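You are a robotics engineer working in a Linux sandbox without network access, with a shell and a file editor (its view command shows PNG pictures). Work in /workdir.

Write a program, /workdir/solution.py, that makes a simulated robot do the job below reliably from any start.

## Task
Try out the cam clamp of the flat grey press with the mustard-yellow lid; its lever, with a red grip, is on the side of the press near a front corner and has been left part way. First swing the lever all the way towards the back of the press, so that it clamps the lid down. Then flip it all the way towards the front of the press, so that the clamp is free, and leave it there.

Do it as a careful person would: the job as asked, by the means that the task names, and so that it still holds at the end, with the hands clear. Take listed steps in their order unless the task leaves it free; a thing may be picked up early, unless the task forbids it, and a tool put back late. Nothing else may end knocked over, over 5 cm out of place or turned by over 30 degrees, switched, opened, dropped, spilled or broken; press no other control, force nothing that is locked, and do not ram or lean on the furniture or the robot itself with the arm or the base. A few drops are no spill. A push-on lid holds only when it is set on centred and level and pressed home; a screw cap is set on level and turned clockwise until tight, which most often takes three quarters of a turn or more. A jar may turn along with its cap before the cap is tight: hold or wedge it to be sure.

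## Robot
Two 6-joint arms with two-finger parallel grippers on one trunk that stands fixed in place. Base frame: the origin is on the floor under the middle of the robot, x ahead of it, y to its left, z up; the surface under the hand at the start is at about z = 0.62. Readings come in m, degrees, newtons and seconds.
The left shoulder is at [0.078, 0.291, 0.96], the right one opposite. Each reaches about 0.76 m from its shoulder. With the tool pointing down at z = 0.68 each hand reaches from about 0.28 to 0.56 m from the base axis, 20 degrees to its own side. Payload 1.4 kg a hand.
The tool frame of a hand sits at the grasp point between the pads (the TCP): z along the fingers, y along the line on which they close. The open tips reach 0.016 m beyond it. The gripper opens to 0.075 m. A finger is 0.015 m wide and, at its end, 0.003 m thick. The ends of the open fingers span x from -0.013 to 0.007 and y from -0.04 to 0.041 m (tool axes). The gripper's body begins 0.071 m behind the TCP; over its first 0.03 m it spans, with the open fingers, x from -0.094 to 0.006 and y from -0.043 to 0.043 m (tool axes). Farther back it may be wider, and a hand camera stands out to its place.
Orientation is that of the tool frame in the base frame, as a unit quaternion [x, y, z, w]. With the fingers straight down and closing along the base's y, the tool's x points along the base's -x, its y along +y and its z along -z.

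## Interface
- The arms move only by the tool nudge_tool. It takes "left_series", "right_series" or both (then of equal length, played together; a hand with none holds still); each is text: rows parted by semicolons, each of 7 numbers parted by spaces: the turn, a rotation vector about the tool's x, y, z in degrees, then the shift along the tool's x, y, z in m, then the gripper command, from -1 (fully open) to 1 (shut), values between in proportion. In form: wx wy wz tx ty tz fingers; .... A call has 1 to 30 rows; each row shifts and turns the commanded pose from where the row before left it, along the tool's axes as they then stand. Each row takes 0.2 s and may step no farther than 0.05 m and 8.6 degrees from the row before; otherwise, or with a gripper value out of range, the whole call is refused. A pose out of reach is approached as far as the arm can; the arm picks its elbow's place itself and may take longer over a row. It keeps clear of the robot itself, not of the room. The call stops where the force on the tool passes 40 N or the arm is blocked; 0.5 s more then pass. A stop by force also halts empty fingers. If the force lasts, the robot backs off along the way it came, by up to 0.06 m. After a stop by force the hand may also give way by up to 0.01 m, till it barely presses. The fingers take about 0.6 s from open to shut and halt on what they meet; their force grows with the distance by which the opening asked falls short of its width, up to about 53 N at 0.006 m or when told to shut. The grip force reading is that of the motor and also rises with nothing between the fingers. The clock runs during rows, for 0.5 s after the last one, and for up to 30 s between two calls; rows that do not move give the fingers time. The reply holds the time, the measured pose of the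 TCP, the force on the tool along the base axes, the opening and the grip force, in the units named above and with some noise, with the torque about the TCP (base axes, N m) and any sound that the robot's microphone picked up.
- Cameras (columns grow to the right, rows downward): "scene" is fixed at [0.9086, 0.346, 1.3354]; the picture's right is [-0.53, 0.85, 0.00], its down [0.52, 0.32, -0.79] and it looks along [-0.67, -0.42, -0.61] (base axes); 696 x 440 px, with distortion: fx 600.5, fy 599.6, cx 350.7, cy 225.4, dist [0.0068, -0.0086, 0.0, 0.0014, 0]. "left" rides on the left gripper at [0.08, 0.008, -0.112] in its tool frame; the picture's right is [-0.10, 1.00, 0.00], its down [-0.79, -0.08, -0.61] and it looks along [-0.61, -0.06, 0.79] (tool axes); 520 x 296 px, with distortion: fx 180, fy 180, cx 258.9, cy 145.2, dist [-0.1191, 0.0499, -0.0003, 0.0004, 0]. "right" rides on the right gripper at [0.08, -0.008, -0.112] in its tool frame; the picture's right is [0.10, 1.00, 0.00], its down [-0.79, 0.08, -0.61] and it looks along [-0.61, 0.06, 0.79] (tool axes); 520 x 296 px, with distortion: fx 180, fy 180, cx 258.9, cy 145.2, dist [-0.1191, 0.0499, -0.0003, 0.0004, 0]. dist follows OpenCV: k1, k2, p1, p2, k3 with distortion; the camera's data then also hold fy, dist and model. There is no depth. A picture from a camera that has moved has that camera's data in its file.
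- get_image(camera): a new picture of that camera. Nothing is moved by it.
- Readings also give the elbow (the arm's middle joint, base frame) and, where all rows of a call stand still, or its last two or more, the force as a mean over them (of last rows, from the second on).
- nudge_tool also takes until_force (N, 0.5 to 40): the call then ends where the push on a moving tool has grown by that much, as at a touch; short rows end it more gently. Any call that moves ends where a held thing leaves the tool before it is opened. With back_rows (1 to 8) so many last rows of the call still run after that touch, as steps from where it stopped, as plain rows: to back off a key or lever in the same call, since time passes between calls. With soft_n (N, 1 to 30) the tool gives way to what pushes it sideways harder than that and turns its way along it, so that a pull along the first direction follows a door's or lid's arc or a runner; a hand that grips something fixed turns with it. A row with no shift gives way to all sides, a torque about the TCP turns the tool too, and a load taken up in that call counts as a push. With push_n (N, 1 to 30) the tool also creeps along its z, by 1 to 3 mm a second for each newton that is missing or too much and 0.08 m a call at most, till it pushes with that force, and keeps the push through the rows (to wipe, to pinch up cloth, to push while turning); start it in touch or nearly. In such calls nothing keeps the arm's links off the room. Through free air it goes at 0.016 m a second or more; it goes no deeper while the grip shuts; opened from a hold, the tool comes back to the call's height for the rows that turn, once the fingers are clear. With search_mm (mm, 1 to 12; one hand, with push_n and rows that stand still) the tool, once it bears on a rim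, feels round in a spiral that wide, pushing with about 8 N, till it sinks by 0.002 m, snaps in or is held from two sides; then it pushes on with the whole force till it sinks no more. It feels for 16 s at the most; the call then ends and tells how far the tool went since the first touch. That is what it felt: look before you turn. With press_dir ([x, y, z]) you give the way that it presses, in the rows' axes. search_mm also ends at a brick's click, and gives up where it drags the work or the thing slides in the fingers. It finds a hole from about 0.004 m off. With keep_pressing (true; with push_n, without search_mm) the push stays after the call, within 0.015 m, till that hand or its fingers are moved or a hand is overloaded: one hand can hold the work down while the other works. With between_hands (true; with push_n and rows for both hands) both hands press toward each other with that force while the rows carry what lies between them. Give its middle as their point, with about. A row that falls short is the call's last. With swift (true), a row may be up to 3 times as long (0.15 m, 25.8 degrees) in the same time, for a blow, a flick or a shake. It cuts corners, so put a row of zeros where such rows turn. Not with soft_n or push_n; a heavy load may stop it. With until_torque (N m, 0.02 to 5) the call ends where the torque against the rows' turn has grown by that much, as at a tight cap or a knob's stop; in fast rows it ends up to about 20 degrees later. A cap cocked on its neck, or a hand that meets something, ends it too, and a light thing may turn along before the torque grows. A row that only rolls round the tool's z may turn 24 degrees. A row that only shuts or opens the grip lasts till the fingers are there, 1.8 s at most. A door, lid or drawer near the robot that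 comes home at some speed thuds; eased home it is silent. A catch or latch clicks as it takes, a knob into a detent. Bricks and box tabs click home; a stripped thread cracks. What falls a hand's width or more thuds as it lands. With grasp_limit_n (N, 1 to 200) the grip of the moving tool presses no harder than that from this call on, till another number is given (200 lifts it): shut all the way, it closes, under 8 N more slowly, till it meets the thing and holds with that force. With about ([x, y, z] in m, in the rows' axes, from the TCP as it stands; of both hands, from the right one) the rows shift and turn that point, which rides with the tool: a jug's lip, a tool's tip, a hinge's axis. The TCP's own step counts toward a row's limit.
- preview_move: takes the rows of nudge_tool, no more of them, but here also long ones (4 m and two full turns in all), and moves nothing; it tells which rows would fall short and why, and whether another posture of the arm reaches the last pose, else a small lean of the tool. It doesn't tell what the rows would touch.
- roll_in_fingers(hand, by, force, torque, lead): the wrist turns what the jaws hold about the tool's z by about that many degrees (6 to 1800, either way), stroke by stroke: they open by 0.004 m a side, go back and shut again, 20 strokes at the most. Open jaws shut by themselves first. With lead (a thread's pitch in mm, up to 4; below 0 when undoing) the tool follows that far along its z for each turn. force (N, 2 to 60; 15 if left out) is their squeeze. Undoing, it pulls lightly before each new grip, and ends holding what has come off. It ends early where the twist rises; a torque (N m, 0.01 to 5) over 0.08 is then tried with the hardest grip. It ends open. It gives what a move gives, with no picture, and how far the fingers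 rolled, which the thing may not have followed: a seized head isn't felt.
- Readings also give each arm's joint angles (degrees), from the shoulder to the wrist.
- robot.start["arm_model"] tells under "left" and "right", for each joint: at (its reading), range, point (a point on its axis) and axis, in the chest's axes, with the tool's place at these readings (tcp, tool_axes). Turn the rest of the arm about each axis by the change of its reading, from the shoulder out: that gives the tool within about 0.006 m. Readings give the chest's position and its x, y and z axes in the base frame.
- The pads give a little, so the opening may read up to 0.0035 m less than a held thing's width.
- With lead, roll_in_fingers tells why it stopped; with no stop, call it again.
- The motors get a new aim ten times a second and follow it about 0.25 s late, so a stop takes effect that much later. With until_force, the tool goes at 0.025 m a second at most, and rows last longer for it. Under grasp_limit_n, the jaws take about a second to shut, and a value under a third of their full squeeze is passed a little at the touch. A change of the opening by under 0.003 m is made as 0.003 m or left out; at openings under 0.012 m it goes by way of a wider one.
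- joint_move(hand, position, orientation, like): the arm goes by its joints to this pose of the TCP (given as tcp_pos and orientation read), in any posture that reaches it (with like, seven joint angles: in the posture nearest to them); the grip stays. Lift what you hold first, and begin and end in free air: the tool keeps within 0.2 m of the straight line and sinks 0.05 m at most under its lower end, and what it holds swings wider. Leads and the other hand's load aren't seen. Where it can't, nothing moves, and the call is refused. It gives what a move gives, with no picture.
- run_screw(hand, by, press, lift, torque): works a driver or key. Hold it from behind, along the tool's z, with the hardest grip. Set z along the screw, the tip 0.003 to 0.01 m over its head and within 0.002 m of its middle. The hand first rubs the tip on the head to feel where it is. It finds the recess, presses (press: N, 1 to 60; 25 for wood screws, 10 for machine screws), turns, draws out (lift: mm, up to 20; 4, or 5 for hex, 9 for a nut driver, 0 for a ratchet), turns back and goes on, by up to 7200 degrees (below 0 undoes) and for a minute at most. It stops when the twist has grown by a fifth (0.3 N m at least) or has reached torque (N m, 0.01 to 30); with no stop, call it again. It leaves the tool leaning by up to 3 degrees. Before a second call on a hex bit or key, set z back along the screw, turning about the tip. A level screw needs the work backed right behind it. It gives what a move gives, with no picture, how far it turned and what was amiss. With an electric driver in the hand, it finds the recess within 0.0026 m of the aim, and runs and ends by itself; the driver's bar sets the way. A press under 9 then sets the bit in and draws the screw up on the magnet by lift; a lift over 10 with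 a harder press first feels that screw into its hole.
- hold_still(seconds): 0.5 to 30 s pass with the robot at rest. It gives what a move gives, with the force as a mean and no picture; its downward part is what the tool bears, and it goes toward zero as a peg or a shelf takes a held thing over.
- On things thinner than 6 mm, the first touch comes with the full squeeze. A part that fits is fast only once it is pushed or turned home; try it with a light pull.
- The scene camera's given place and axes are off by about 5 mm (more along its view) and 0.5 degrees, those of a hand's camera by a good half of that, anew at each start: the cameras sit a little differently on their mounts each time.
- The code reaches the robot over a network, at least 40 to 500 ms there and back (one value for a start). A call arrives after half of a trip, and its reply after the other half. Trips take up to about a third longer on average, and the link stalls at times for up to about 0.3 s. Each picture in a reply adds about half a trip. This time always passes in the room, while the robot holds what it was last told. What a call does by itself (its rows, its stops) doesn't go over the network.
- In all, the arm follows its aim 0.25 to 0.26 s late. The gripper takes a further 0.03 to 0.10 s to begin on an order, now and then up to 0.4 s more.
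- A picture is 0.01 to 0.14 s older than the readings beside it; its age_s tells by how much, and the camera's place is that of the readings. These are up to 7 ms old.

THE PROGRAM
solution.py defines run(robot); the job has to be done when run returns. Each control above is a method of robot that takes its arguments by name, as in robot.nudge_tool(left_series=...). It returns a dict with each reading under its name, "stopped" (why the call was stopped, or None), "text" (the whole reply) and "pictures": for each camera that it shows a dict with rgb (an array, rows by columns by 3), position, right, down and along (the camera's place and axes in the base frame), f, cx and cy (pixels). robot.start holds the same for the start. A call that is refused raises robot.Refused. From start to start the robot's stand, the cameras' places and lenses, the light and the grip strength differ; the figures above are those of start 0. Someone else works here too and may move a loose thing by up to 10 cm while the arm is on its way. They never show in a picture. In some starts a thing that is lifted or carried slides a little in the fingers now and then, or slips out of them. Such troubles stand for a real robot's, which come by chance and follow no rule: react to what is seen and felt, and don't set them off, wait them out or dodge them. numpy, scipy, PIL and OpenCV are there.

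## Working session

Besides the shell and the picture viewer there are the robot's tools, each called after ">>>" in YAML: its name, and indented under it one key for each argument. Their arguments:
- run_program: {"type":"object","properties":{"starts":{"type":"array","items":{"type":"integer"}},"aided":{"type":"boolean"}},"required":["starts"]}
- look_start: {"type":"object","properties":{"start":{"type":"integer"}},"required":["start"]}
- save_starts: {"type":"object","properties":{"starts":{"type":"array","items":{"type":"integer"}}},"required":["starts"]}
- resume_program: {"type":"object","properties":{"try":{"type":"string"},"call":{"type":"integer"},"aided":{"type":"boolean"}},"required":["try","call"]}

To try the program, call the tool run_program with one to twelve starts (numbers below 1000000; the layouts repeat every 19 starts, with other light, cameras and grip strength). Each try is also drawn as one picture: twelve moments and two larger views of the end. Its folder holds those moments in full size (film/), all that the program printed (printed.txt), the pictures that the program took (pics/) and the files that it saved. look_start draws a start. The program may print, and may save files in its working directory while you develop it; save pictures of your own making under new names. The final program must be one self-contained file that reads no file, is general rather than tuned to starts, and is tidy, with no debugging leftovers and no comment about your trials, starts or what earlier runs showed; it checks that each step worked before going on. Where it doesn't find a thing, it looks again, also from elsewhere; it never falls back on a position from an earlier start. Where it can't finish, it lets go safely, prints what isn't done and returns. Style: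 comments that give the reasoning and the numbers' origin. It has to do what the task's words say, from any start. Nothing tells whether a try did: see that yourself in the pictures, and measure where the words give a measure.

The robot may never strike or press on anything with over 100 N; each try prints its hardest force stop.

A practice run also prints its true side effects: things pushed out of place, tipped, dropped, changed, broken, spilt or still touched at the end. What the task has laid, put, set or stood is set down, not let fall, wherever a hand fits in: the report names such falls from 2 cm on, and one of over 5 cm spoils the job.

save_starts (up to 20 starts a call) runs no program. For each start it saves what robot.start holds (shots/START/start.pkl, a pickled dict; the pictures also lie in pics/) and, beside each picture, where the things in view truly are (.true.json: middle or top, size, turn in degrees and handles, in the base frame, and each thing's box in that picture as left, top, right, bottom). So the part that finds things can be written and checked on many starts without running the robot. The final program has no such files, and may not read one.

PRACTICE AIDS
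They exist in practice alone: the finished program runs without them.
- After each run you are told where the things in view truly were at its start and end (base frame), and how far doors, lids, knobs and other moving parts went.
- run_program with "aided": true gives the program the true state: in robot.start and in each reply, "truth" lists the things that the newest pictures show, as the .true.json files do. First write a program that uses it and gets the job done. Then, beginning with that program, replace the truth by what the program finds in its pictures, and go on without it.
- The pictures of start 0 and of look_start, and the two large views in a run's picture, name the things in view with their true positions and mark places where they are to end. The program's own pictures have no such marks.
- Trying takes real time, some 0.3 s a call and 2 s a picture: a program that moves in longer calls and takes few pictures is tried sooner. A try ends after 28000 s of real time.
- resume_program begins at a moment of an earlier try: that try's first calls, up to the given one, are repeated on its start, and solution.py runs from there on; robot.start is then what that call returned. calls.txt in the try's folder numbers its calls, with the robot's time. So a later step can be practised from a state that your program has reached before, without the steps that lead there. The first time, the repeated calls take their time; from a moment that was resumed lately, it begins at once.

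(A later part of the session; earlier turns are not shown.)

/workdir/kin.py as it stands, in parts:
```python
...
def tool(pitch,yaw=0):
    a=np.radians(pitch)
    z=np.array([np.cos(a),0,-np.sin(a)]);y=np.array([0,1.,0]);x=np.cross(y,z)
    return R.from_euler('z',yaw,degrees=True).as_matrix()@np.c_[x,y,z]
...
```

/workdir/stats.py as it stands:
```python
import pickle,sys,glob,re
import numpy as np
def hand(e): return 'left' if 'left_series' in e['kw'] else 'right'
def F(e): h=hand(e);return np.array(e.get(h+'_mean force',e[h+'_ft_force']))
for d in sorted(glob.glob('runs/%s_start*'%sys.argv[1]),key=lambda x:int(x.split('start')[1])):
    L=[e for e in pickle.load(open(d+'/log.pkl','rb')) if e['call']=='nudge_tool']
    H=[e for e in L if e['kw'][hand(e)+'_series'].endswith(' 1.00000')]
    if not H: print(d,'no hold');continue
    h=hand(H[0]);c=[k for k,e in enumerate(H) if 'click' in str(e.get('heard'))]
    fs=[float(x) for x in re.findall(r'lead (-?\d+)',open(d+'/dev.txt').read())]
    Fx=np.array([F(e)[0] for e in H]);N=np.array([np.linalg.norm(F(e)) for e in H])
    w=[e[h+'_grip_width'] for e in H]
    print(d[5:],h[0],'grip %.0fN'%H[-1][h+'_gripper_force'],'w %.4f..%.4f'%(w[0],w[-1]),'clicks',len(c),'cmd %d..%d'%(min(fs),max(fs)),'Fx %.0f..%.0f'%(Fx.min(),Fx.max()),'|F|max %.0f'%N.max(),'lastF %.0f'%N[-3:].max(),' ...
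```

```bash
cd /workdir && python stats.py 011; for s in 0 1; do cut -c1-175 runs/011_start$s/dev.txt | grep -v ' fit ' | sed 's/stopped in.*hand): the//; s/on the tool passed its limit.*//' | awk '/lead/{printf " %s",$0;next}{printf "\n%s",$0}' | tr -s ' ' | grep -B4 -E 'END' | grep -v '^--' | cut -c1-150; done
```

```text
011_start0 l grip 53N w 0.0203..0.0160 clicks 1 cmd -30..34 Fx -28..31 |F|max 32 lastF 26 stops []  t 114.8 
011_start1 r grip 59N w 0.0204..0.0190 clicks 3 cmd -30..40 Fx -27..41 |F|max 43 lastF 32 stops [(76, 'the force on t'), (78, 'the force on t'), (80, 'the force on t'), (82, 'the force on t'), (84, 'the force on t'), (92, 'the force on t'), (94, 'the force on t'), (96, 'the force on t'), (98, 'the force on t')]  t 182.9 
35 t 49.4 l [0.652 0.036 0.861] F [-27. 7. 7.] |F|29.2 w 0.0195 ang -2.3 lead -28 lean -5.1
36 t 50.8 l [0.653 0.036 0.861] F [-25. 5. 6.] |F|26.0 w 0.0195 ang -2.4 lead -28 lean -5.1
37 t 52.3 l [0.653 0.036 0.861] F [-28. 7. 7.] |F|29.7 w 0.0195 ang -2.5 lead -30 lean -5.3
38 t 53.8 l [0.659 0.036 0.861] F [-18. 3. 4.] |F|18.9 w 0.0195 ang -4.0 click lead -30 lean -6.9
END none -1 30 -4
50 t 72.0 l [0.652 0.029 0.861] F [29. -3. -6.] |F|30.0 w 0.0195 ang -3.7 lead 32 lean -4.9
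51 t 73.5 l [0.651 0.029 0.861] F [31. -5. -6.] |F|32.0 w 0.0195 ang -3.6 lead 32 lean -4.8
52 t 74.9 l [0.65 0.029 0.861] F [30. -4. -6.] |F|30.5 w 0.0195 ang -3.3 lead 34 lean -4.4
53 t 76.4 l [0.641 0.03 0.861] F [20. -1. -3.] |F|20.2 w 0.0192 ang -0.7 lead 34 lean -1.8
END none 1 34 -4
35 t 49.6 r [ 0.665 -0.023 0.833] F [-24. -6. 5.] |F|25.3 w 0.0201 ang -2.1 lead -28 lean -4.8
36 t 51.0 r [ 0.666 -0.023 0.832] F [-26. -7. 6.] |F|27.9 w 0.0201 ang -2.3 lead -28 lean -5.0
37 t 52.5 r [ 0.666 -0.023 0.833] F [-27. -8. 7.] |F|29.1 w 0.0201 ang -2.4 lead -28 lean -5.2
38 t 54.0 r [ 0.672 -0.024 0.833] F [-22. -4. 4.] |F|22.7 w 0.0201 ang -4.0 click lead -30 lean -6.8
END none -1 30 4
52 t 75.2 r [ 0.663 -0.019 0.835] F [33. 4. -6.] |F|33.5 w 0.0201 ang -3.7 lead 34 lean -4.3
53 t 76.7 r [ 0.663 -0.019 0.835] F [31. 4. -6.] |F|31.9 w 0.0201 ang -3.6 lead 34 lean -4.3
54 t 78.1 r [ 0.662 -0.019 0.835] F [32. 3. -6.] |F|32.7 w 0.0201 ang -3.4 lead 36 lean -3.9
55 t 79.6 r [ 0.652 -0.02 0.835] F [21. -0. -2.] |F|20.9 w 0.0201 ang -0.4 lead 36 lean -1.2
END none 1 36 -4
60 t 88.3 r [ 0.671 -0.022 0.834] F [-15. -2. 5.] |F|16.4 w 0.0197 ang -2.3 lead -24 lean -6.5
61 t 90.0 r [ 0.669 -0.024 0.832] F [-22. -5. 3.] |F|22.5 w 0.0194 ang -2.4 lead -24 lean -6.1
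62 t 91.7 r [ 0.674 -0.022 0.833] F [-12. 0. 4.] |F|12.4 w 0.0194 ang -2.7 lead -24 lean -7.3
63 t 93.3 r [ 0.677 -0.024 0.831] F [-20. -5. 2.] |F|20.2 w 0.019 ang -4.0 click lead -26 lean -8.3
END pitch -1 26 4
65 t 96.7 r [ 0.672 -0.021 0.833] F [14. 0. -5.] |F|14.6 w 0.019 ang -4.0 lead 24 lean -6.7
66 t 98.2 r [ 0.67 -0.02 0.835] F [29. 8. -5.] |F|30.2 w 0.0194 ang -3.3 lead 24 lean -6.1
67 t 99.7 r [ 0.668 -0.021 0.833] F [14. -0. -5.] |F|15.2 w 0.019 ang -3.2 lead 24 lean -5.7
68 t101.2 r [ 0.658 -0.02 0.834] F [11. -1. 0.] |F|10.8 w 0.0194 ang 0.3 lead 24 lean -2.9
END pitch 1 24 -4
73 t109.5 r [ 0.677 -0.025 0.833] F [-19. -6. 4.] |F|20.4 w 0.0184 ang -2.1 lead -24 lean -8.2
74 t111.2 r [ 0.68 -0.021 0.832] F [-14. 1. 3.] |F|14.8 w 0.0184 ang -2.3 lead -24 lean -8.9
75 t112.8 r [ 0.681 -0.025 0.832] F [-22. -8. 5.] |F|23.8 w 0.018 ang -2.4 lead -24 lean -9.4
76 t114.6 r [ 0.687 -0.021 0.832] F [-13. 1. 3.] |F|13.4 w 0.018 ang -3.8 click lead -24 lean -11.0
END yaw -1 24 4
88 t131.6 r [ 0.677 -0.021 0.833] F [-2. -5. 0.] |F| 5.5 w 0.019 ang -4.0 force lead 32 lean -8.1
89 t133.5 r [ 0.672 -0.022 0.835] F [19. -3. -2.] |F|18.9 w 0.0187 ang -3.9 lead 32 lean -6.8
90 t134.5 r [ 0.676 -0.022 0.834] F [ 7. 2. -4.] |F| 8.7 w 0.019 ang -4.0 force lead 34 lean -7.8
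91 t136.4 r [ 0.671 -0.022 0.835] F [26. -0. -5.] |F|26.9 w 0.019 ang -3.8 lead 34 lean -6.5
END yaw 1 36 -4
```

```bash
cd /workdir && cat > core.py <<'E'
"""Tries out the cam clamp of the press with the mustard-yellow lid.

The lever's red grip is found by fitting a cylinder to its outline, and the lid's edges tell which
way the press faces. One hand, steered by its own camera, takes the grip, swings it back until the
cam clicks home, swings it forward to the front stop and lets go. Both ends are found by feel, and
a last look confirms that the lever has stayed in front.

Lengths are in metres, angles in degrees and places in the base frame. The lever's "lean" is its
angle from upright, positive towards the front of the press.
"""

from collections import namedtuple

import cv2
import numpy as np
from scipy.optimize import least_squares
from scipy.spatial import ConvexHull
from scipy.spatial.transform import Rotation

AHEAD = np.array([1.0, 0.0, 0.0])
UP = np.array([0.0, 0.0, 1.0])

# The build of the clamp, measured on the press. Its lever swings from a lean of -4 to one of 40.
GRIP_RADIUS = 0.0105
GRIP_LENGTH = 0.088
GRIP_BEVEL = 0.003
LEVER_LENGTH = 0.218    # from the pivot to the top of the grip
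LID_ABOVE_PIVOT = 0.08
MID_LEAN = 18           # the middle of the swing: the first guess for a lever left part way
CAM_LEAN = 15           # the cam bears below a lean of 7; 8 more allow for a hand camera's tilt
FRONT_LEAN = 30         # a lever at the front stop is seen to lean at least this far

# The robot, from its description.
SHOULDER = np.array([0.078, 0.291, 0.96])   # the left one; the right one mirrors it
REACH = 0.76
PARKED = np.array([0.28, 0.30, 1.0])        # before its own shoulder, out of the other arm's way
LOOKOUT = np.array([0.38, 0.10, 1.03])      # as high as at the start, but nearer the bench's middle
OPEN, SHUT = -1, 1
# N m per radian, from the force read against each joint's lag. The third joint is locked.
JOINT_STIFFNESS = np.array([80, 80, np.inf, 80, 10, 10, 10])

# The hold. The pads close along the pivot's axis, so the grip can swivel between them. The fingers
# point nearly along the cam's stroke, as the soft wrist bears a force only along the tool.
HOLD_PITCH = 10         # fingers below level; any flatter, the wrist runs out of range in front
HOLD_BELOW_TOP = 0.014  # the longest leverage that keeps the 0.015 wide fingers wholly on the grip
HOLD_DEPTH = 0.005      # the grip's axis lies this far behind the TCP, 0.021 from the fingertips
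STAND_OFF = 0.10        # well over the 0.03 or so by which the true hand can be off its readings

# Working the lever.
BACK, FRONT = -1, 1
EASY_FORCE = 18         # N: about twice the friction of the arm and the free lever together
MOST_FORCE = 38         # N: just under the 40 at which the robot stops a move
STALLED = 0.003         # a step gains no more than this from the give of pads and arm alone
RUNNING = 0.008         # a step that gains this much has got past what held the lever
ATTEMPTS = 4            # two with each hand

Lever = namedtuple("Lever", "top axis back")


class Setback(Exception):
    """A step did not work; the message says how."""


def unit(vector):
    return vector / np.linalg.norm(vector)


def leaning(back, lean):
    """Direction of a lever with this lean, on a press whose back lies in the direction `back`."""
    return np.cos(np.radians(lean)) * UP - np.sin(np.radians(lean)) * back


def lean_of(back, direction):
    return np.degrees(np.arctan2(-direction @ back, direction @ UP))


def pointing(heading, pitch):
    """Orientation with the fingers `pitch` below a level heading, closing sideways."""
    along = np.cos(np.radians(pitch)) * heading - np.sin(np.radians(pitch)) * UP
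    sideways = np.cross(UP, heading)
    return Rotation.from_matrix(np.column_stack([np.cross(sideways, along), sideways, along]))


# ------------------------------------------------------------------------------------------ seeing

class View:
    """A new picture with its camera. "Flat" points lie undistorted on a plane 1 m before the lens."""

    def __init__(self, robot, camera):
        picture = robot.get_image(camera=camera)["pictures"][camera]
        self.rgb = picture["rgb"]
        self.place = np.asarray(picture["position"], float)
        self.axes = np.array([picture["right"], picture["down"], picture["along"]], float)
        self.f = picture["f"]
        self.matrix = np.array([[self.f, 0, picture["cx"]],
                                [0, picture.get("fy", self.f), picture["cy"]],
                                [0, 0, 1]])
        self.dist = np.asarray(picture.get("dist", np.zeros(5)), float)
        # The scene camera's axes are off by about 0.5 degrees, those of a hand by 2 to 6.
        self.tilt_error = 1 if camera == "scene" else 4

    def flat(self, pixels):
        """Flat points of an outline, less those where the picture's border merely cuts it off."""
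        size = np.array(self.rgb.shape[1::-1])
        pixels = pixels[np.all((pixels >= 2) & (pixels <= size - 3), axis=1)].astype(float)
        if len(pixels) == 0:
            return pixels
        return cv2.undistortPoints(pixels[:, None], self.matrix, self.dist)[:, 0]

    def rays(self, flat):
        return np.column_stack([flat, np.ones(len(flat))]) @ self.axes

    def project(self, points):
        local = (points - self.place) @ self.axes.T
        return local[:, :2] / np.maximum(local[:, 2:], 0.01)


def red_outlines(view):
    """Yields the outline of each red patch as flat points, about one to a pixel."""
    rgb = view.rgb.astype(np.float32)
    red, green, blue = cv2.split(cv2.GaussianBlur(rgb, (0, 0), 0.7))
    # Ratios hold in any light. They take in the grip's pink sheen; the last one shuts out orange.
    mask = ((red > 1.65 * green) & (red > 1.55 * blue) & (red > 30)
            & (green - blue < 0.22 * (red - blue)))
    count, labels, stats, _ = cv2.connectedComponentsWithStats(mask.astype(np.uint8))
    redness = rgb[..., 0] - 1.4 * rgb[..., 1]    # about zero on wood, below it on grey
    window, pad, zoom = np.ones((5, 5), np.uint8), 6, 4
    for label in range(1, count):
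        left, top, wide, high, area = stats[label]
        if area < 60:                            # a third of the grip at arm's length from a hand
            continue
        corner = np.maximum([left - pad, top - pad], 0)
        box = np.s_[corner[1]:top + high + pad, corner[0]:left + wide + pad]
        patch = (labels[box] == label).astype(np.uint8)
        # The grip's size tells its distance, so blur must not swell it: near the patch's border,
        # the edge is put half way between the most and the least redness round about.
        half = (cv2.dilate(redness[box], window) + cv2.erode(redness[box], window)) / 2
        excess = redness[box] - half
        excess[cv2.erode(patch, window) > 0] = 20
        excess[cv2.dilate(patch, window) == 0] = -20
        fine = (cv2.resize(excess, None, fx=zoom, fy=zoom) > 0).astype(np.uint8)
        contours, _ = cv2.findContours(fine, cv2.RETR_EXTERNAL, cv2.CHAIN_APPROX_NONE)
        if contours:
            points = max(contours, key=cv2.contourArea)[::zoom, 0]
            outline = view.flat((points + 0.5) / zoom - 0.5 + corner)
            if len(outline) >= 30:
                yield outline


def grip_silhouette(view, top, axis):
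    """Hull of the flat points of a grip with this top and axis: a cylinder with bevelled ends."""
    across = unit(np.cross(axis, view.axes[2]))
    turn = np.linspace(0, 2 * np.pi, 24, endpoint=False)[:, None]
    ring = np.cos(turn) * across + np.sin(turn) * np.cross(axis, across)
    rims = [(0, GRIP_RADIUS - GRIP_BEVEL), (GRIP_BEVEL, GRIP_RADIUS),
            (GRIP_LENGTH - GRIP_BEVEL, GRIP_RADIUS), (GRIP_LENGTH, GRIP_RADIUS - GRIP_BEVEL)]
    points = np.vstack([top - below * axis + radius * ring for below, radius in rims])
    return ConvexHull(view.project(points))


def fit_grip(view, outline, back, lean, tilt_error):
    """Fits the grip to an outline. Gives a Lever, or None if the patch has another shape.

    The unknowns are the grip's top, its lean and its tilt out of the plane of the swing. Where the
    outline leaves the two angles open, they keep to `lean` and to zero.
    """
    sideways = np.cross(UP, back)

    def pose(x):
        return x[:3], unit(leaning(back, x[3]) + np.radians(x[4]) * sideways)

    def misses(x):
        sides = grip_silhouette(view, *pose(x)).equations
        return (outline @ sides[:, :2].T + sides[:, 2]).max(axis=1) * view.f

    def residuals(x):
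        return np.append(misses(x), [(x[3] - lean) / 20, x[4] / tilt_error])

    centre, sides, _ = cv2.minAreaRect(outline.astype(np.float32))
    distance = 2 * GRIP_RADIUS / max(min(sides), 1 / view.f)
    top = view.place + distance * view.rays([centre])[0] + leaning(back, lean) * GRIP_LENGTH / 2
    x = least_squares(residuals, [*top, lean, 0], x_scale=[0.002, 0.002, 0.002, 2, 2],
                      loss="soft_l1", f_scale=0.5, max_nfev=40).x
    # The grip fits to a fraction of a pixel. A part of it may be hidden, or run into other red.
    fitting = np.abs(misses(x)) < 1.2
    perimeter = grip_silhouette(view, *pose(x)).area * view.f
    shaped = fitting.mean() > 0.7 and fitting.sum() > 0.45 * perimeter
    standing = abs(x[3] - MID_LEAN) < 35 and abs(x[4]) < 25
    return Lever(*pose(x), back) if shaped and standing else None


def lid_edge(view, pivot):
    """The outline of the yellow that reaches to the lever, as level offsets from the pivot."""
    hsv = cv2.cvtColor(cv2.GaussianBlur(view.rgb, (0, 0), 1.0), cv2.COLOR_RGB2HSV)
    # Mustard has a hue of 32 to 56 degrees. Wood comes near that, but is less than half saturated.
    mask = cv2.inRange(hsv, (16, 130, 35), (28, 255, 255))
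    contours, _ = cv2.findContours(mask, cv2.RETR_EXTERNAL, cv2.CHAIN_APPROX_NONE)
    drop = pivot[2] + LID_ABOVE_PIVOT - view.place[2]
    edge = np.empty((0, 2))
    for contour in contours:
        if cv2.contourArea(contour) < 150:       # brass fittings and the like
            continue
        rays = view.rays(view.flat(contour[:, 0]))
        rays = rays[rays[:, 2] < -0.15]          # flatter rays meet the lid's plane too vaguely
        points = (view.place + rays * drop / rays[:, 2:] - pivot)[:, :2]
        distance = np.linalg.norm(points, axis=1)
        # The lid comes within 0.04 of the lever and is less than 0.6 across.
        if np.any(distance < 0.12):
            edge = np.vstack([edge, points[distance < 0.6]])
    return edge


def back_of_press(view, lever):
    """Level direction from the press's front to its back, or None if too little lid is seen.

    The lid is a rectangle, and a press is set up facing its user: of the four directions of the
    lid's edges, the one within 45 degrees of the way from the robot leads to the back.
    """
    pivot = lever.top - LEVER_LENGTH * lever.axis
    cell = 0.002                                 # about a pixel on the lid
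    edge = np.unique(np.round(lid_edge(view, pivot) / cell), axis=0)

    def straight_length(angle):
        """Length of the longest piece of the edge that lies in one strip two cells wide."""
        offsets = np.sort(edge @ [np.cos(angle), np.sin(angle)])
        return cell * np.max(np.searchsorted(offsets, offsets + 2) - np.arange(len(edge)), initial=0)

    headings = np.arctan2(pivot[1], pivot[0]) + np.radians(np.arange(-45, 45))
    lengths = [straight_length(angle) + straight_length(angle + np.pi / 2) for angle in headings]
    if max(lengths) < 0.10:                      # less would not fix the heading to a few degrees
        return None
    heading = headings[np.argmax(lengths)]
    return np.array([np.cos(heading), np.sin(heading), 0.0])


def lever_in(view):
    """The press's lever, if the view shows its grip within reach and the lid beside it."""
    for outline in red_outlines(view):
        # Until the lid has told the plane of the swing, the grip may tilt any way.
        rough = fit_grip(view, outline, AHEAD, MID_LEAN, tilt_error=10)
        if rough is None or np.linalg.norm(np.abs(rough.top) - SHOULDER) > REACH + STAND_OFF:
            continue
        back = back_of_press(view, rough)
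        lever = None if back is None else fit_grip(view, outline, back, MID_LEAN, view.tilt_error)
        if lever is not None:
            return lever
    return None


# ------------------------------------------------------------------------------------------ moving

class Hand:
    """One hand. Rows step on from the commanded pose, so that pose, the aim, is kept track of."""

    def __init__(self, robot, side):
        self.robot, self.side = robot, side
        self.mirror = np.array([1, 1 if side == "left" else -1, 1])
        self.fingers = OPEN
        self.read(robot.start)
        self.aim, self.aim_turn = self.place, self.turn

    def read(self, reply):
        name = self.side + "_"
        self.place = np.array(reply[name + "tcp_pos"])
        self.turn = Rotation.from_quat(reply[name + "orientation"])
        self.angles = np.array(reply[name + "joint angles"])
        self.force = np.linalg.norm(reply.get(name + "mean force", reply[name + "ft_force"]))
        self.opening = reply[name + "grip_width"]
        self.stopped = reply["stopped"]
        self.clicked = "click" in str(reply.get("heard"))

    def move(self, place, turn, step=0.02, rest=1):
        """Takes the aim straight to a pose, `step` a row, and then rests for some rows."""
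        shift = place - self.aim
        twist = (self.aim_turn.inv() * turn).as_rotvec(degrees=True)
        # A row may turn by 8.6 degrees, and a call may have 30 rows.
        count = max(np.linalg.norm(shift) / step, np.linalg.norm(twist) / 8)
        count = int(np.clip(np.ceil(count), 1, 30 - rest))
        rows = []
        for done in range(count):
            axes = self.aim_turn * Rotation.from_rotvec(twist * done / count, degrees=True)
            rows.append([*twist / count, *axes.inv().apply(shift / count), self.fingers])
        rows += [[0] * 6 + [self.fingers]] * rest
        series = ";".join(" ".join(f"{value:.5f}" for value in row) for row in rows)
        self.read(self.robot.nudge_tool(**{self.side + "_series": series}))
        # After a stop the robot takes the measured pose for its aim.
        self.aim, self.aim_turn = (self.place, self.turn) if self.stopped else (place, turn)

    def travel(self, place, turn, step=0.025):
        """A move through free air. Sag and friction leave the hand 0.01 off; 0.03 is a failure."""
        self.move(place, turn, step)
        if self.stopped or np.linalg.norm(self.place - place) > 0.03:
            raise Setback(f"the {self.side} hand did not get where it was sent")

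    def park(self):
        self.travel(PARKED * self.mirror, pointing(AHEAD, 90))

    def set_fingers(self, command):
        """Opens or shuts the fingers, which take 0.6 s and may begin up to 0.5 s late."""
        self.fingers = command
        self.move(self.aim, self.aim_turn, rest=4)

    def chain(self, angles):
        """The arm's model at these joint angles: the TCP, the tool's turn, the TCP's Jacobian."""
        model = self.robot.start["arm_model"][self.side]
        changes = np.radians(angles - model["at"])
        turn, shift, points, axes = Rotation.identity(), np.zeros(3), [], []
        for change, point, axis in zip(changes, model["point"], model["axis"]):
            points.append(turn.apply(point) + shift)
            axes.append(turn.apply(axis))
            turn = turn * Rotation.from_rotvec(change * np.array(axis))
            shift = points[-1] - turn.apply(point)
        tcp = turn.apply(model["tcp"]) + shift
        return tcp, turn, np.cross(axes, tcp - points)

    def bear(self, way, newtons, turn):
        """Bears on what the hand holds with this force along `way`, keeping the orientation `turn`.

        The joints are springs, so the aim is set off from the hand by as much as the force bends
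        them. An aim straight along `way` also presses sideways, by about half as much again, which
        would use up the robot's force limit and the pads' friction. One that presses purely along
        `way` lies so far aside that the arm counts as blocked. So the easy force is made the first
        way, and only what goes beyond it the second.
        """
        tcp, slack_turn, jacobian = self.chain(self.angles)
        bend = jacobian / JOINT_STIFFNESS[:, None]
        straight = np.linalg.solve(jacobian.T @ bend, way)
        easy = min(newtons, EASY_FORCE)
        force = easy * straight / (straight @ way) + (newtons - easy) * way
        bent_tcp, bent_turn, _ = self.chain(self.angles + np.degrees(bend @ force))
        # The rest lets the lever follow, and gives the force as a mean.
        self.move(self.place + bent_tcp - tcp, bent_turn * slack_turn.inv() * turn, rest=3)


class Hold:
    """A hand that has shut on the grip and works the lever."""

    RADIUS = LEVER_LENGTH - HOLD_BELOW_TOP

    def __init__(self, hand, lever):
        self.hand, self.back = hand, lever.back
        self.pivot = hand.place - self.RADIUS * leaning(lever.back, lean_of(lever.back, lever.axis))
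        self.check()

    def check(self):
        """The opening reads up to 0.0035 under the grip's width; less, once the grip has slid off."""
        if abs(self.hand.opening - 2 * GRIP_RADIUS) > 0.0045:
            raise Setback("the grip is not between the pads")

    def lean(self):
        return lean_of(self.back, self.hand.place - self.pivot)

    def step(self, way, newtons):
        """Bears on the lever along its arc, to the BACK or FRONT; gives the distance gained."""
        before = self.lean()
        tangent = leaning(self.back, before + 90 * way)
        self.hand.bear(tangent, newtons, pointing(self.back, HOLD_PITCH))
        return way * np.radians(self.lean() - before) * self.RADIUS

    def drive(self, way):
        """Takes the lever one way till it clicks home or will go no farther."""
        newtons, firm = EASY_FORCE, 0
        for _ in range(60):                      # a whole swing takes about 25 steps
            gain = self.step(way, newtons)
            at_cam = self.lean() < CAM_LEAN
            if way == BACK and at_cam and self.hand.clicked:
                return
            self.check()
            if gain > RUNNING:
                newtons = EASY_FORCE
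            elif gain < STALLED:
                if not at_cam:                   # the front stop, or something not to be forced
                    return
                # Each step closes a quarter of the gap to the greatest force, so the cam gets no
                # more than it needs. A stop has let the force off again: it was over 40 N.
                felt = 44 if self.hand.stopped else self.hand.force
                newtons += (MOST_FORCE - felt) / 4
                firm += felt > MOST_FORCE - 2
                if firm == 6:
                    return
        raise Setback("the lever does not come to an end")

    def clamp(self):
        self.drive(BACK)
        # A clamped cam is over its centre: the lever stays behind upright with no force on it.
        self.step(BACK, 0)
        if self.lean() > CAM_LEAN / 2:
            raise Setback("the lever did not go over the cam")

    def free(self):
        self.drive(FRONT)
        if self.lean() < FRONT_LEAN:
            raise Setback("the lever stuck short of its front stop")


# ----------------------------------------------------------------------------------------- the job

def views(robot, hands):
    """Yields ever more searching views, each only when the one before has not served."""
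    yield View(robot, "scene")
    for hand in hands:
        hand.park()
    yield View(robot, "scene")
    # A hand's camera sees past the fingers from the tool's axis to 30 degrees above it.
    for pitch in (45, 65):
        for hand in hands:
            hand.travel(LOOKOUT * hand.mirror, pointing(AHEAD, pitch))
            view = View(robot, hand.side)
            hand.park()
            yield view


def find_lever(robot, hands):
    for view in views(robot, hands):
        lever = lever_in(view)
        if lever is not None:
            return lever
    raise Setback("no red grip is to be seen beside a yellow lid")


def look_again(hand, lever):
    """The lever as the hand's own camera sees it, which cancels the errors of the hand's readings."""
    for _ in range(2):
        view = View(hand.robot, hand.side)
        for outline in red_outlines(view):
            seen = fit_grip(view, outline, lever.back, lean_of(lever.back, lever.axis),
                            view.tilt_error)
            # The press may have been moved by 0.1, and each of the two looks may be 0.03 off.
            if seen is not None and np.linalg.norm(seen.top - lever.top) < 0.16:
                return seen
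    raise Setback(f"the {hand.side} hand's camera does not see the grip")


def take(hand, lever):
    """Steers the open fingers round the grip from the front, and shuts them."""
    turn = pointing(lever.back, HOLD_PITCH)
    along = turn.apply([0, 0, 1])

    def goal(seen, gap):
        return seen.top - HOLD_BELOW_TOP * seen.axis + (HOLD_DEPTH - gap) * along

    hand.travel(goal(lever, STAND_OFF), turn)
    seen = look_again(hand, lever)
    # At a gap of 0.04 the fingertips are still clear of the grip. The joints' friction lets the
    # hand be placed to about 0.004; twice that still leaves the pads on the grip.
    for gap, tolerance in ((STAND_OFF, 0.015), (0.04, 0.008), (0, 0.004)):
        for _ in range(5):
            miss = goal(seen, gap) - hand.place
            if np.linalg.norm(miss) < tolerance:
                break
            hand.travel(hand.aim + miss, turn, step=0.012)
            seen = look_again(hand, seen)
        if np.linalg.norm(goal(seen, gap) - hand.place) > 2 * tolerance:
            raise Setback("the fingers could not be lined up with the grip")
    hand.set_fingers(SHUT)


def let_go(hand):
    """Takes the force off first, so that the hand does not spring away, then opens and withdraws."""
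    hand.move(hand.place, hand.turn)
    hand.set_fingers(OPEN)
    if hand.opening < 3 * GRIP_RADIUS:
        raise Setback(f"the {hand.side} hand has not opened")
    # Backwards along the fingers and a little up, as a lever in front leans towards the hand.
    hand.travel(hand.aim + hand.aim_turn.apply([0, 0, -0.07]) + 0.02 * UP, hand.aim_turn, step=0.015)
    hand.park()


def run(robot):
    hands = [Hand(robot, "left"), Hand(robot, "right")]
    clamped = False
    for attempt in range(ATTEMPTS):
        try:
            lever = find_lever(robot, hands)
            on_left = lever.top[1] > 0
            hand, idle = hands if on_left == (attempt < ATTEMPTS / 2) else hands[::-1]
            idle.park()
            try:
                take(hand, lever)
                hold = Hold(hand, lever)
                if not clamped:
                    hold.clamp()
                    clamped = True
                hold.free()
            finally:
                let_go(hand)
            lever = find_lever(robot, hands)
            if lean_of(lever.back, lever.axis) < FRONT_LEAN:
                raise Setback("the lever has not stayed in front")
            print("Done: the lid was clamped, and the lever is now all the way to the front.")
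            return
        except (Setback, robot.Refused) as setback:
            print(f"Attempt {attempt + 1}: {setback}.")
    if not clamped:
        print("Not done: swinging the lever all the way back to clamp the lid.")
    print("Not done: leaving the lever all the way to the front.")
E
cat > devtail.py <<'E'

# ---- development logging ----
import pickle as _pk
np.set_printoptions(precision=3,suppress=True,linewidth=200)
_run=run;_out=[]
def _say(*a): _out.append(' '.join(str(x) for x in a))
class _Spy:
    def __init__(s,r): s.r=r;s.start=r.start;s.log=[];s.Refused=r.Refused
    def __getattr__(s,n):
        f=getattr(s.r,n)
        def g(**kw):
            rep=f(**kw)
            e={k:v for k,v in rep.items() if k not in('pictures','truth')}
            L=[t['now'] for t in rep.get('truth',[]) if t['name']=='platen clamp lever']
            e['ang']=L[0] if L else None;e['call']=n;e['kw']=kw;s.log.append(e)
            if n=='nudge_tool':
                h='left' if 'left_series' in kw else 'right'
                F=np.array(rep.get(h+'_mean force',rep[h+'_ft_force']))
                extra=[l for l in rep['text'].split('\n') if 'lean' in l or 'short' in l]
                _say('%2d t%5.1f'%(len(s.log),rep['clock']),h[0],np.array(rep[h+'_tcp_pos']),'F',F.round(0),'|F|%4.1f'%np.linalg.norm(F),'w',rep[h+'_grip_width'],'ang',e['ang'],rep.get('heard',''),(rep['stopped'] or ': ').split(': ')[1][:16],*extra)
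            return rep
        return g
_step=Hold.step
def _s(self,way,n):
    g=_step(self,way,n);_say('   lead %.0f lean %.1f gain %.1f'%(way*n,self.lean(),g*1000));return g
Hold.step=_s
_li=lever_in
def lever_in(view):
    L=_li(view);_say('FOUND',L and (L.top,'lean %.1f'%lean_of(L.back,L.axis),'head %.1f'%np.degrees(np.arctan2(L.back[1],L.back[0]))));return L
_la=look_again
def look_again(hand,lever):
    L=_la(hand,lever);_say('seen',L.top,'rel',(hand.turn.inv().apply(L.top-hand.place)*1000).round(0),'lean %.1f'%lean_of(L.back,L.axis));return L
def run(robot):
    spy=_Spy(robot)
    try: _run(spy)
    finally:
        _pk.dump(spy.log,open('log.pkl','wb'));open('dev.txt','w').write('\n'.join(_out))
E
cat > t1.py <<'E'
import pickle,json,sys,time,glob,re
import core;from core import *
np.set_printoptions(precision=3,suppress=True,linewidth=170)
class Fake:
    def __init__(s,p): s.p=p
    def get_image(s,camera): return {'pictures':{camera:s.p}}
def loadpic(f):
    d=json.load(open(f[:-4]+'.json'));d['rgb']=cv2.imread(f)[...,::-1].copy();return d
a=np.radians(17.2);ax=np.array([-np.sin(a),0,np.cos(a)])
def truth(i):
    return np.array([t for t in json.load(open(f'shots/{i}/pics/000_scene.true.json'))['things'] if t['name']=='platen clamp lever'][0]['pivot'])
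if __name__=='__main__':
  D=[]
  for i in range(59):
    L=lever_in(View(Fake(pickle.load(open(f'shots/{i}/start.pkl','rb'))['pictures']['scene']),'scene'))
    if L is None: print(i,'NONE');continue
    D.append([*((L.top-truth(i)-.218*ax)*1000),lean_of(L.back,L.axis),np.degrees(L.back[1])])
  D=np.array(D);print(D.mean(0),D.std(0),D.min(0),D.max(0),sep='\n')
E
python t1.py; cat core.py devtail.py > solution.py
```

```text
[ 0.034  0.773 -0.926 17.605 -0.069]
[5.73  6.623 7.177 0.663 0.778]
[-17.36  -11.958 -15.116  16.02   -2.631]
[10.22  18.976 15.984 19.65   2.082]
```

>>> run_program:
  starts: [7,8,9,10,11,12,19,26]

```text
start 7: the program ran to its end; ended at 76 s after 50 calls; force stops 0; side effects: none; picture: runs/012_start7/film.png
truly, at the start (base frame, m): platen clamp lever middle [0.584, -0.018, 0.772], turned to 17.2 degrees (shut -4.0, open 40.0); blue paint swatch middle [0.443, 0.41, 0.852], turned -90.0 degrees; sprung shoe of the clamp lever middle [0.594, -0.033, 0.738], slid to -0.0 (shut 0.0, open 0.004); light box dimmer dial middle [0.516, 0.47, 0.895], turned to 0.0 degrees (shut 0.0, open 120.0); dry mounting press power switch middle [0.554, -0.085, 0.656], turned to -7.0 degrees (shut -7.0, open 7.0)
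truly, at the end (base frame, m): platen clamp lever middle [0.541, -0.018, 0.749], turned to 40.0 degrees (shut -4.0, open 40.0); blue paint swatch middle [0.443, 0.41, 0.852], turned -90.0 degrees; light box dimmer dial middle [0.516, 0.47, 0.895], turned to 0.0 degrees (shut 0.0, open 120.0); drawing pencil middle [0.448, 0.61, 0.854], turned -85.0 degrees
truly, parts that move: platen clamp lever turns from -4 (shut) to 40 (open) degrees: 17.2 at the start, -4 to 40 on the way, 40 at the end; sprung shoe of the clamp lever slides from 0 (shut) to 4 (open) mm: -0 at the start, -0 to 2.4 on the way, -0 at the end; light box dimmer dial turns from 0 (shut) to 120 (open) degrees: 0 at the start, 0 to 0 on the way, 0 at the end; dry mounting press power switch turns from -7 (shut) to 7 (open) degrees: -7 at the start, -7 to -7 on the way, -7 at the end; heated platen turns from 0 (shut) to 65 (open) degrees: -0 at the start, -0 to -0 on the way, -0 at the end; desk fan vanes turns from 0 (shut) to 180 (open) degrees: 0 at the start, 0 to 0 on the way, 0 at the end; desk fan speed dial turns from 0 (shut) to 120 (open) degrees: 0 at the start, 0 to 0 on the way, 0 at the end; top plan chest drawer slides from 0 (shut) to 613 (open) mm: 0 at the start, 0 to 0 on the way, 0 at the end
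Done: the lid was clamped, and the lever is now all the way to the front.

start 8: the program ran to its end; ended at 78 s after 55 calls; force stops 0; side effects: none; picture: runs/012_start8/film.png
truly, at the start (base frame, m): platen clamp lever middle [0.584, -0.068, 0.772], turned to 17.2 degrees (shut -4.0, open 40.0); blue paint swatch middle [0.443, 0.36, 0.852], turned -90.0 degrees; light box dimmer dial middle [0.516, 0.42, 0.895], turned to 0.0 degrees (shut 0.0, open 120.0); sprung shoe of the clamp lever middle [0.594, -0.083, 0.738], slid to -0.0 (shut 0.0, open 0.004); dry mounting press power switch middle [0.554, -0.135, 0.656], turned to -7.0 degrees (shut -7.0, open 7.0)
truly, at the end (base frame, m): platen clamp lever middle [0.541, -0.068, 0.749], turned to 40.0 degrees (shut -4.0, open 40.0); blue paint swatch middle [0.443, 0.36, 0.852], turned -90.0 degrees; light box dimmer dial middle [0.516, 0.42, 0.895], turned to 0.0 degrees (shut 0.0, open 120.0); drawing pencil middle [0.448, 0.56, 0.854], turned -85.0 degrees
truly, parts that move: platen clamp lever turns from -4 (shut) to 40 (open) degrees: 17.2 at the start, -4 to 40 on the way, 40 at the end; light box dimmer dial turns from 0 (shut) to 120 (open) degrees: 0 at the start, 0 to 0 on the way, 0 at the end; sprung shoe of the clamp lever slides from 0 (shut) to 4 (open) mm: -0 at the start, -0 to 2.4 on the way, -0 at the end; dry mounting press power switch turns from -7 (shut) to 7 (open) degrees: -7 at the start, -7 to -7 on the way, -7 at the end; heated platen turns from 0 (shut) to 65 (open) degrees: -0 at the start, -0 to -0 on the way, -0 at the end; desk fan vanes turns from 0 (shut) to 180 (open) degrees: 0 at the start, 0 to 0 on the way, 0 at the end;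 desk fan speed dial turns from 0 (shut) to 120 (open) degrees: 0 at the start, 0 to 0 on the way, 0 at the end; top plan chest drawer slides from 0 (shut) to 613 (open) mm: 0 at the start, 0 to 0 on the way, 0 at the end
Done: the lid was clamped, and the lever is now all the way to the front.

start 9: the program ran to its end; ended at 82 s after 53 calls; force stops 0; side effects: none; picture: runs/012_start9/film.png
truly, at the start (base frame, m): platen clamp lever middle [0.584, 0.032, 0.772], turned to 17.2 degrees (shut -4.0, open 40.0); blue paint swatch middle [0.443, 0.46, 0.852], turned -90.0 degrees; sprung shoe of the clamp lever middle [0.594, 0.017, 0.738], slid to -0.0 (shut 0.0, open 0.004); dry mounting press power switch middle [0.554, -0.035, 0.656], turned to -7.0 degrees (shut -7.0, open 7.0); light box dimmer dial middle [0.516, 0.52, 0.895], turned to 0.0 degrees (shut 0.0, open 120.0)
truly, at the end (base frame, m): platen clamp lever middle [0.541, 0.032, 0.749], turned to 40.0 degrees (shut -4.0, open 40.0); blue paint swatch middle [0.443, 0.46, 0.852], turned -90.0 degrees; light box dimmer dial middle [0.516, 0.52, 0.895], turned to 0.0 degrees (shut 0.0, open 120.0); drawing pencil middle [0.448, 0.66, 0.854], turned -85.0 degrees
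truly, parts that move: platen clamp lever turns from -4 (shut) to 40 (open) degrees: 17.2 at the start, -4 to 40 on the way, 40 at the end; sprung shoe of the clamp lever slides from 0 (shut) to 4 (open) mm: -0 at the start, -0 to 2.4 on the way, -0 at the end; dry mounting press power switch turns from -7 (shut) to 7 (open) degrees: -7 at the start, -7 to -7 on the way, -7 at the end; light box dimmer dial turns from 0 (shut) to 120 (open) degrees: 0 at the start, 0 to 0 on the way, 0 at the end; heated platen turns from 0 (shut) to 65 (open) degrees: -0 at the start, -0 to -0 on the way, -0 at the end; desk fan vanes turns from 0 (shut) to 180 (open) degrees: 0 at the start, 0 to 0 on the way, 0 at the end; desk fan speed dial turns from 0 (shut) to 120 (open) degrees: 0 at the start, 0 to 0 on the way, 0 at the end; top plan chest drawer slides from 0 (shut) to 613 (open) mm: 0 at the start, 0 to 0 on the way, 0 at the end
Done: the lid was clamped, and the lever is now all the way to the front.

start 10: the program ran to its end; ended at 74 s after 48 calls; force stops 0; side effects: none; picture: runs/012_start10/film.png
truly, at the start (base frame, m): platen clamp lever middle [0.584, -0.018, 0.772], turned to 17.2 degrees (shut -4.0, open 40.0); blue paint swatch middle [0.443, 0.41, 0.852], turned -90.0 degrees; light box dimmer dial middle [0.516, 0.47, 0.895], turned to 0.0 degrees (shut 0.0, open 120.0); sprung shoe of the clamp lever middle [0.594, -0.033, 0.738], slid to -0.0 (shut 0.0, open 0.004); dry mounting press power switch middle [0.554, -0.085, 0.656], turned to -7.0 degrees (shut -7.0, open 7.0); heated platen middle [0.696, -0.255, 0.717], turned to -0.0 degrees (shut 0.0, open 65.0)
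truly, at the end (base frame, m): platen clamp lever middle [0.541, -0.018, 0.749], turned to 40.0 degrees (shut -4.0, open 40.0); blue paint swatch middle [0.443, 0.41, 0.852], turned -90.0 degrees; light box dimmer dial middle [0.516, 0.47, 0.895], turned to 0.0 degrees (shut 0.0, open 120.0); drawing pencil middle [0.448, 0.61, 0.854], turned -85.0 degrees
truly, parts that move: platen clamp lever turns from -4 (shut) to 40 (open) degrees: 17.2 at the start, -4 to 40 on the way, 40 at the end; light box dimmer dial turns from 0 (shut) to 120 (open) degrees: 0 at the start, 0 to 0 on the way, 0 at the end; sprung shoe of the clamp lever slides from 0 (shut) to 4 (open) mm: -0 at the start, -0 to 2.4 on the way, -0 at the end; dry mounting press power switch turns from -7 (shut) to 7 (open) degrees: -7 at the start, -7 to -7 on the way, -7 at the end; heated platen turns from 0 (shut) to 65 (open) degrees: -0 at the start, -0 to -0 on the way, -0 at the end; desk fan vanes turns from 0 (shut) to 180 (open) degrees: 0 at the start, 0 to 0 on the way, 0 at the end; desk fan speed dial turns from 0 (shut) to 120 (open) degrees: 0 at the start, 0 to 0 on the way, 0 at the end; top plan chest drawer slides from 0 (shut) to 613 (open) mm: 0 at the start, 0 to 0 on the way, 0 at the end
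Done: the lid was clamped, and the lever is now all the way to the front.

start 11: the program ran to its end; ended at 77 s after 49 calls; force stops 0; side effects: none; picture: runs/012_start11/film.png
truly, at the start (base frame, m): platen clamp lever middle [0.584, -0.068, 0.772], turned to 17.2 degrees (shut -4.0, open 40.0); blue paint swatch middle [0.443, 0.36, 0.852], turned -90.0 degrees; sprung shoe of the clamp lever middle [0.594, -0.083, 0.738], slid to -0.0 (shut 0.0, open 0.004); light box dimmer dial middle [0.516, 0.42, 0.895], turned to 0.0 degrees (shut 0.0, open 120.0); dry mounting press power switch middle [0.554, -0.135, 0.656], turned to -7.0 degrees (shut -7.0, open 7.0); heated platen middle [0.696, -0.305, 0.717], turned to -0.0 degrees (shut 0.0, open 65.0)
truly, at the end (base frame, m): platen clamp lever middle [0.541, -0.068, 0.749], turned to 40.0 degrees (shut -4.0, open 40.0); blue paint swatch middle [0.443, 0.36, 0.852], turned -90.0 degrees; light box dimmer dial middle [0.516, 0.42, 0.895], turned to 0.0 degrees (shut 0.0, open 120.0); drawing pencil middle [0.448, 0.56, 0.854], turned -85.0 degrees
truly, parts that move: platen clamp lever turns from -4 (shut) to 40 (open) degrees: 17.2 at the start, -4 to 40 on the way, 40 at the end; sprung shoe of the clamp lever slides from 0 (shut) to 4 (open) mm: -0 at the start, -0 to 2.4 on the way, -0 at the end; light box dimmer dial turns from 0 (shut) to 120 (open) degrees: 0 at the start, 0 to 0 on the way, 0 at the end; dry mounting press power switch turns from -7 (shut) to 7 (open) degrees: -7 at the start, -7 to -7 on the way, -7 at the end; heated platen turns from 0 (shut) to 65 (open) degrees: -0 at the start, -0 to -0 on the way, -0 at the end; desk fan vanes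 turns from 0 (shut) to 180 (open) degrees: 0 at the start, 0 to 0 on the way, 0 at the end; desk fan speed dial turns from 0 (shut) to 120 (open) degrees: 0 at the start, 0 to 0 on the way, 0 at the end; top plan chest drawer slides from 0 (shut) to 613 (open) mm: 0 at the start, 0 to 0 on the way, 0 at the end
Done: the lid was clamped, and the lever is now all the way to the front.

start 12: the program ran to its end; ended at 84 s after 61 calls; force stops 0; side effects: none; picture: runs/012_start12/film.png
truly, at the start (base frame, m): platen clamp lever middle [0.584, -0.018, 0.772], turned to 17.2 degrees (shut -4.0, open 40.0); blue paint swatch middle [0.443, 0.41, 0.852], turned -90.0 degrees; light box dimmer dial middle [0.516, 0.47, 0.895], turned to 0.0 degrees (shut 0.0, open 120.0); sprung shoe of the clamp lever middle [0.594, -0.033, 0.738], slid to -0.0 (shut 0.0, open 0.004); dry mounting press power switch middle [0.554, -0.085, 0.656], turned to -7.0 degrees (shut -7.0, open 7.0)
truly, at the end (base frame, m): platen clamp lever middle [0.541, -0.018, 0.749], turned to 40.0 degrees (shut -4.0, open 40.0); blue paint swatch middle [0.443, 0.41, 0.852], turned -90.0 degrees; light box dimmer dial middle [0.516, 0.47, 0.895], turned to 0.0 degrees (shut 0.0, open 120.0); drawing pencil middle [0.448, 0.61, 0.854], turned -85.0 degrees
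truly, parts that move: platen clamp lever turns from -4 (shut) to 40 (open) degrees: 17.2 at the start, -4 to 40 on the way, 40 at the end; light box dimmer dial turns from 0 (shut) to 120 (open) degrees: 0 at the start, 0 to 0 on the way, 0 at the end; sprung shoe of the clamp lever slides from 0 (shut) to 4 (open) mm: -0 at the start, -0 to 2.3 on the way, -0 at the end; dry mounting press power switch turns from -7 (shut) to 7 (open) degrees: -7 at the start, -7 to -7 on the way, -7 at the end; heated platen turns from 0 (shut) to 65 (open) degrees: -0 at the start, -0 to -0 on the way, -0 at the end; desk fan vanes turns from 0 (shut) to 180 (open) degrees: 0 at the start, 0 to 0 on the way, 0 at the end; desk fan speed dial turns from 0 (shut) to 120 (open) degrees: 0 at the start, 0 to 0 on the way, 0 at the end; top plan chest drawer slides from 0 (shut) to 613 (open) mm: 0 at the start, 0 to 0 on the way, 0 at the end
Done: the lid was clamped, and the lever is now all the way to the front.

start 19: the program ran to its end; ended at 75 s after 53 calls; force stops 0; side effects: none; picture: runs/012_start19/film.png
truly, at the start (base frame, m): platen clamp lever middle [0.584, 0.032, 0.772], turned to 17.2 degrees (shut -4.0, open 40.0); blue paint swatch middle [0.443, 0.46, 0.852], turned -90.0 degrees; light box dimmer dial middle [0.516, 0.52, 0.895], turned to 0.0 degrees (shut 0.0, open 120.0); sprung shoe of the clamp lever middle [0.594, 0.017, 0.738], slid to -0.0 (shut 0.0, open 0.004); dry mounting press power switch middle [0.554, -0.035, 0.656], turned to -7.0 degrees (shut -7.0, open 7.0)
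truly, at the end (base frame, m): platen clamp lever middle [0.541, 0.032, 0.749], turned to 40.0 degrees (shut -4.0, open 40.0); blue paint swatch middle [0.443, 0.46, 0.852], turned -90.0 degrees; light box dimmer dial middle [0.516, 0.52, 0.895], turned to 0.0 degrees (shut 0.0, open 120.0); drawing pencil middle [0.448, 0.66, 0.854], turned -85.0 degrees
truly, parts that move: platen clamp lever turns from -4 (shut) to 40 (open) degrees: 17.2 at the start, -4 to 40 on the way, 40 at the end; light box dimmer dial turns from 0 (shut) to 120 (open) degrees: 0 at the start, 0 to 0 on the way, 0 at the end; sprung shoe of the clamp lever slides from 0 (shut) to 4 (open) mm: -0 at the start, -0 to 2.4 on the way, -0 at the end; dry mounting press power switch turns from -7 (shut) to 7 (open) degrees: -7 at the start, -7 to -7 on the way, -7 at the end; heated platen turns from 0 (shut) to 65 (open) degrees: -0 at the start, -0 to -0 on the way, -0 at the end; desk fan vanes turns from 0 (shut) to 180 (open) degrees: 0 at the start, 0 to 0 on the way, 0 at the end; desk fan speed dial turns from 0 (shut) to 120 (open) degrees: 0 at the start, 0 to 0 on the way, 0 at the end; top plan chest drawer slides from 0 (shut) to 613 (open) mm: 0 at the start, 0 to 0 on the way, 0 at the end
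Done: the lid was clamped, and the lever is now all the way to the front.

start 26: the program ran to its end; ended at 86 s after 52 calls; force stops 0; side effects: none; picture: runs/012_start26/film.png
truly, at the start (base frame, m): platen clamp lever middle [0.584, -0.018, 0.772], turned to 17.2 degrees (shut -4.0, open 40.0); blue paint swatch middle [0.443, 0.41, 0.852], turned -90.0 degrees; sprung shoe of the clamp lever middle [0.594, -0.033, 0.738], slid to -0.0 (shut 0.0, open 0.004)
truly, at the end (base frame, m): platen clamp lever middle [0.541, -0.018, 0.749], turned to 40.0 degrees (shut -4.0, open 40.0); blue paint swatch middle [0.443, 0.41, 0.852], turned -90.0 degrees; light box dimmer dial middle [0.516, 0.47, 0.895], turned to 0.0 degrees (shut 0.0, open 120.0); drawing pencil middle [0.448, 0.61, 0.854], turned -85.0 degrees
truly, parts that move: platen clamp lever turns from -4 (shut) to 40 (open) degrees: 17.2 at the start, -4 to 40 on the way, 40 at the end; sprung shoe of the clamp lever slides from 0 (shut) to 4 (open) mm: -0 at the start, -0 to 2.4 on the way, -0 at the end; light box dimmer dial turns from 0 (shut) to 120 (open) degrees: 0 at the start, 0 to 0 on the way, 0 at the end; dry mounting press power switch turns from -7 (shut) to 7 (open) degrees: -7 at the start, -7 to -7 on the way, -7 at the end; heated platen turns from 0 (shut) to 65 (open) degrees: -0 at the start, -0 to -0 on the way, -0 at the end; desk fan vanes turns from 0 (shut) to 180 (open) degrees: 0 at the start, 0 to 0 on the way, 0 at the end; desk fan speed dial turns from 0 (shut) to 120 (open) degrees: 0 at the start, 0 to 0 on the way, 0 at the end; top plan chest drawer slides from 0 (shut) to 613 (open) mm: 0 at the start, 0 to 0 on the way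, 0 at the end
Done: the lid was clamped, and the lever is now all the way to the front.
```

```bash
cd /workdir && cat > stats.py <<'E'
import pickle,sys,glob,re
import numpy as np
def hand(e): return 'left' if 'left_series' in e['kw'] else 'right'
def F(e): h=hand(e);return np.array(e.get(h+'_mean force',e[h+'_ft_force']))
for d in sorted(glob.glob('runs/%s_start*'%sys.argv[1]),key=lambda x:int(x.split('start')[1])):
    L=[e for e in pickle.load(open(d+'/log.pkl','rb')) if e['call']=='nudge_tool']
    H=[e for e in L if e['kw'][hand(e)+'_series'].endswith(' 1.00000')]
    if not H: print(d,'no hold');continue
    h=hand(H[0]);c=[k for k,e in enumerate(H) if 'click' in str(e.get('heard'))]
    T=open(d+'/dev.txt').read()
    S=np.array(re.findall(r'lead (-?\d+) lean (\S+)',T),float)
    Fx=np.array([F(e)[0] for e in H]);N=np.array([np.linalg.norm(F(e)) for e in H])
    w=[e[h+'_grip_width'] for e in H];k=c[0] if c else len(H)-2
    print(d[5:],h[0],'%.0fN'%H[-1][h+'_gripper_force'],'w %.1f..%.1f'%(w[0]*1e3,w[-1]*1e3),'clk',len(c),'cmd %d..%d'%(S[:,0].min(),S[:,0].max()),'push %.0f pull %.0f front %.0f'%(N[:k+1].max(),N[k+1:-5].max(initial=0),N[-3:].max()),'lean %.1f..%.1f'%(S[:,1].min(),S[:,1].max()),'seen',*re.findall(r"FOUND.*?'lean (\S+)'|FOUND None",T),'stops',[(k,e['stopped'].split(': ')[1][4:9]) for k,e in enumerate(L) if e['stopped']],'leant' if any('leant' in e['text'] for e in L) else '','t',L[-1]['clock'],open(d+'/printed.txt').read().strip().replace('\n','|').replace('Done: the lid was clamped, and the lever is now all the way to the front.','OK'))
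E
python stats.py 012
```

```text
012_start7 r 51N w 20.5..20.1 clk 1 cmd -31..37 push 25 pull 31 front 31 lean -5.3..41.3 seen 17.6 40.1 stops []  t 75.8 OK
012_start8 r 58N w 21.4..20.8 clk 1 cmd -31..37 push 26 pull 28 front 30 lean -2.7..43.4 seen 19.8 42.0 stops []  t 77.9 OK
012_start9 l 60N w 20.8..19.6 clk 1 cmd -31..40 push 32 pull 29 front 28 lean -6.7..40.6 seen 16.6 41.6 stops []  t 81.1 OK
012_start10 r 55N w 20.4..19.6 clk 1 cmd -34..37 push 27 pull 31 front 32 lean -5.6..40.8 seen 17.7 42.0 stops []  t 73.8 OK
012_start11 r 52N w 21.6..20.8 clk 1 cmd -34..38 push 26 pull 31 front 29 lean -6.2..38.7 seen 16.6 40.1 stops []  t 76.7 OK
012_start12 r 59N w 21.0..20.2 clk 1 cmd -32..35 push 26 pull 31 front 31 lean -7.0..39.6 seen 16.6   39.9 stops []  t 83.6 OK
012_start19 l 52N w 21.1..19.9 clk 1 cmd -34..37 push 29 pull 33 front 33 lean -6.1..40.2 seen 18.0 44.0 stops []  t 75.1 OK
012_start26 r 51N w 19.9..19.2 clk 1 cmd -28..37 push 24 pull 30 front 31 lean -6.4..40.8 seen 16.7 41.2 stops []  t 85.0 OK
```

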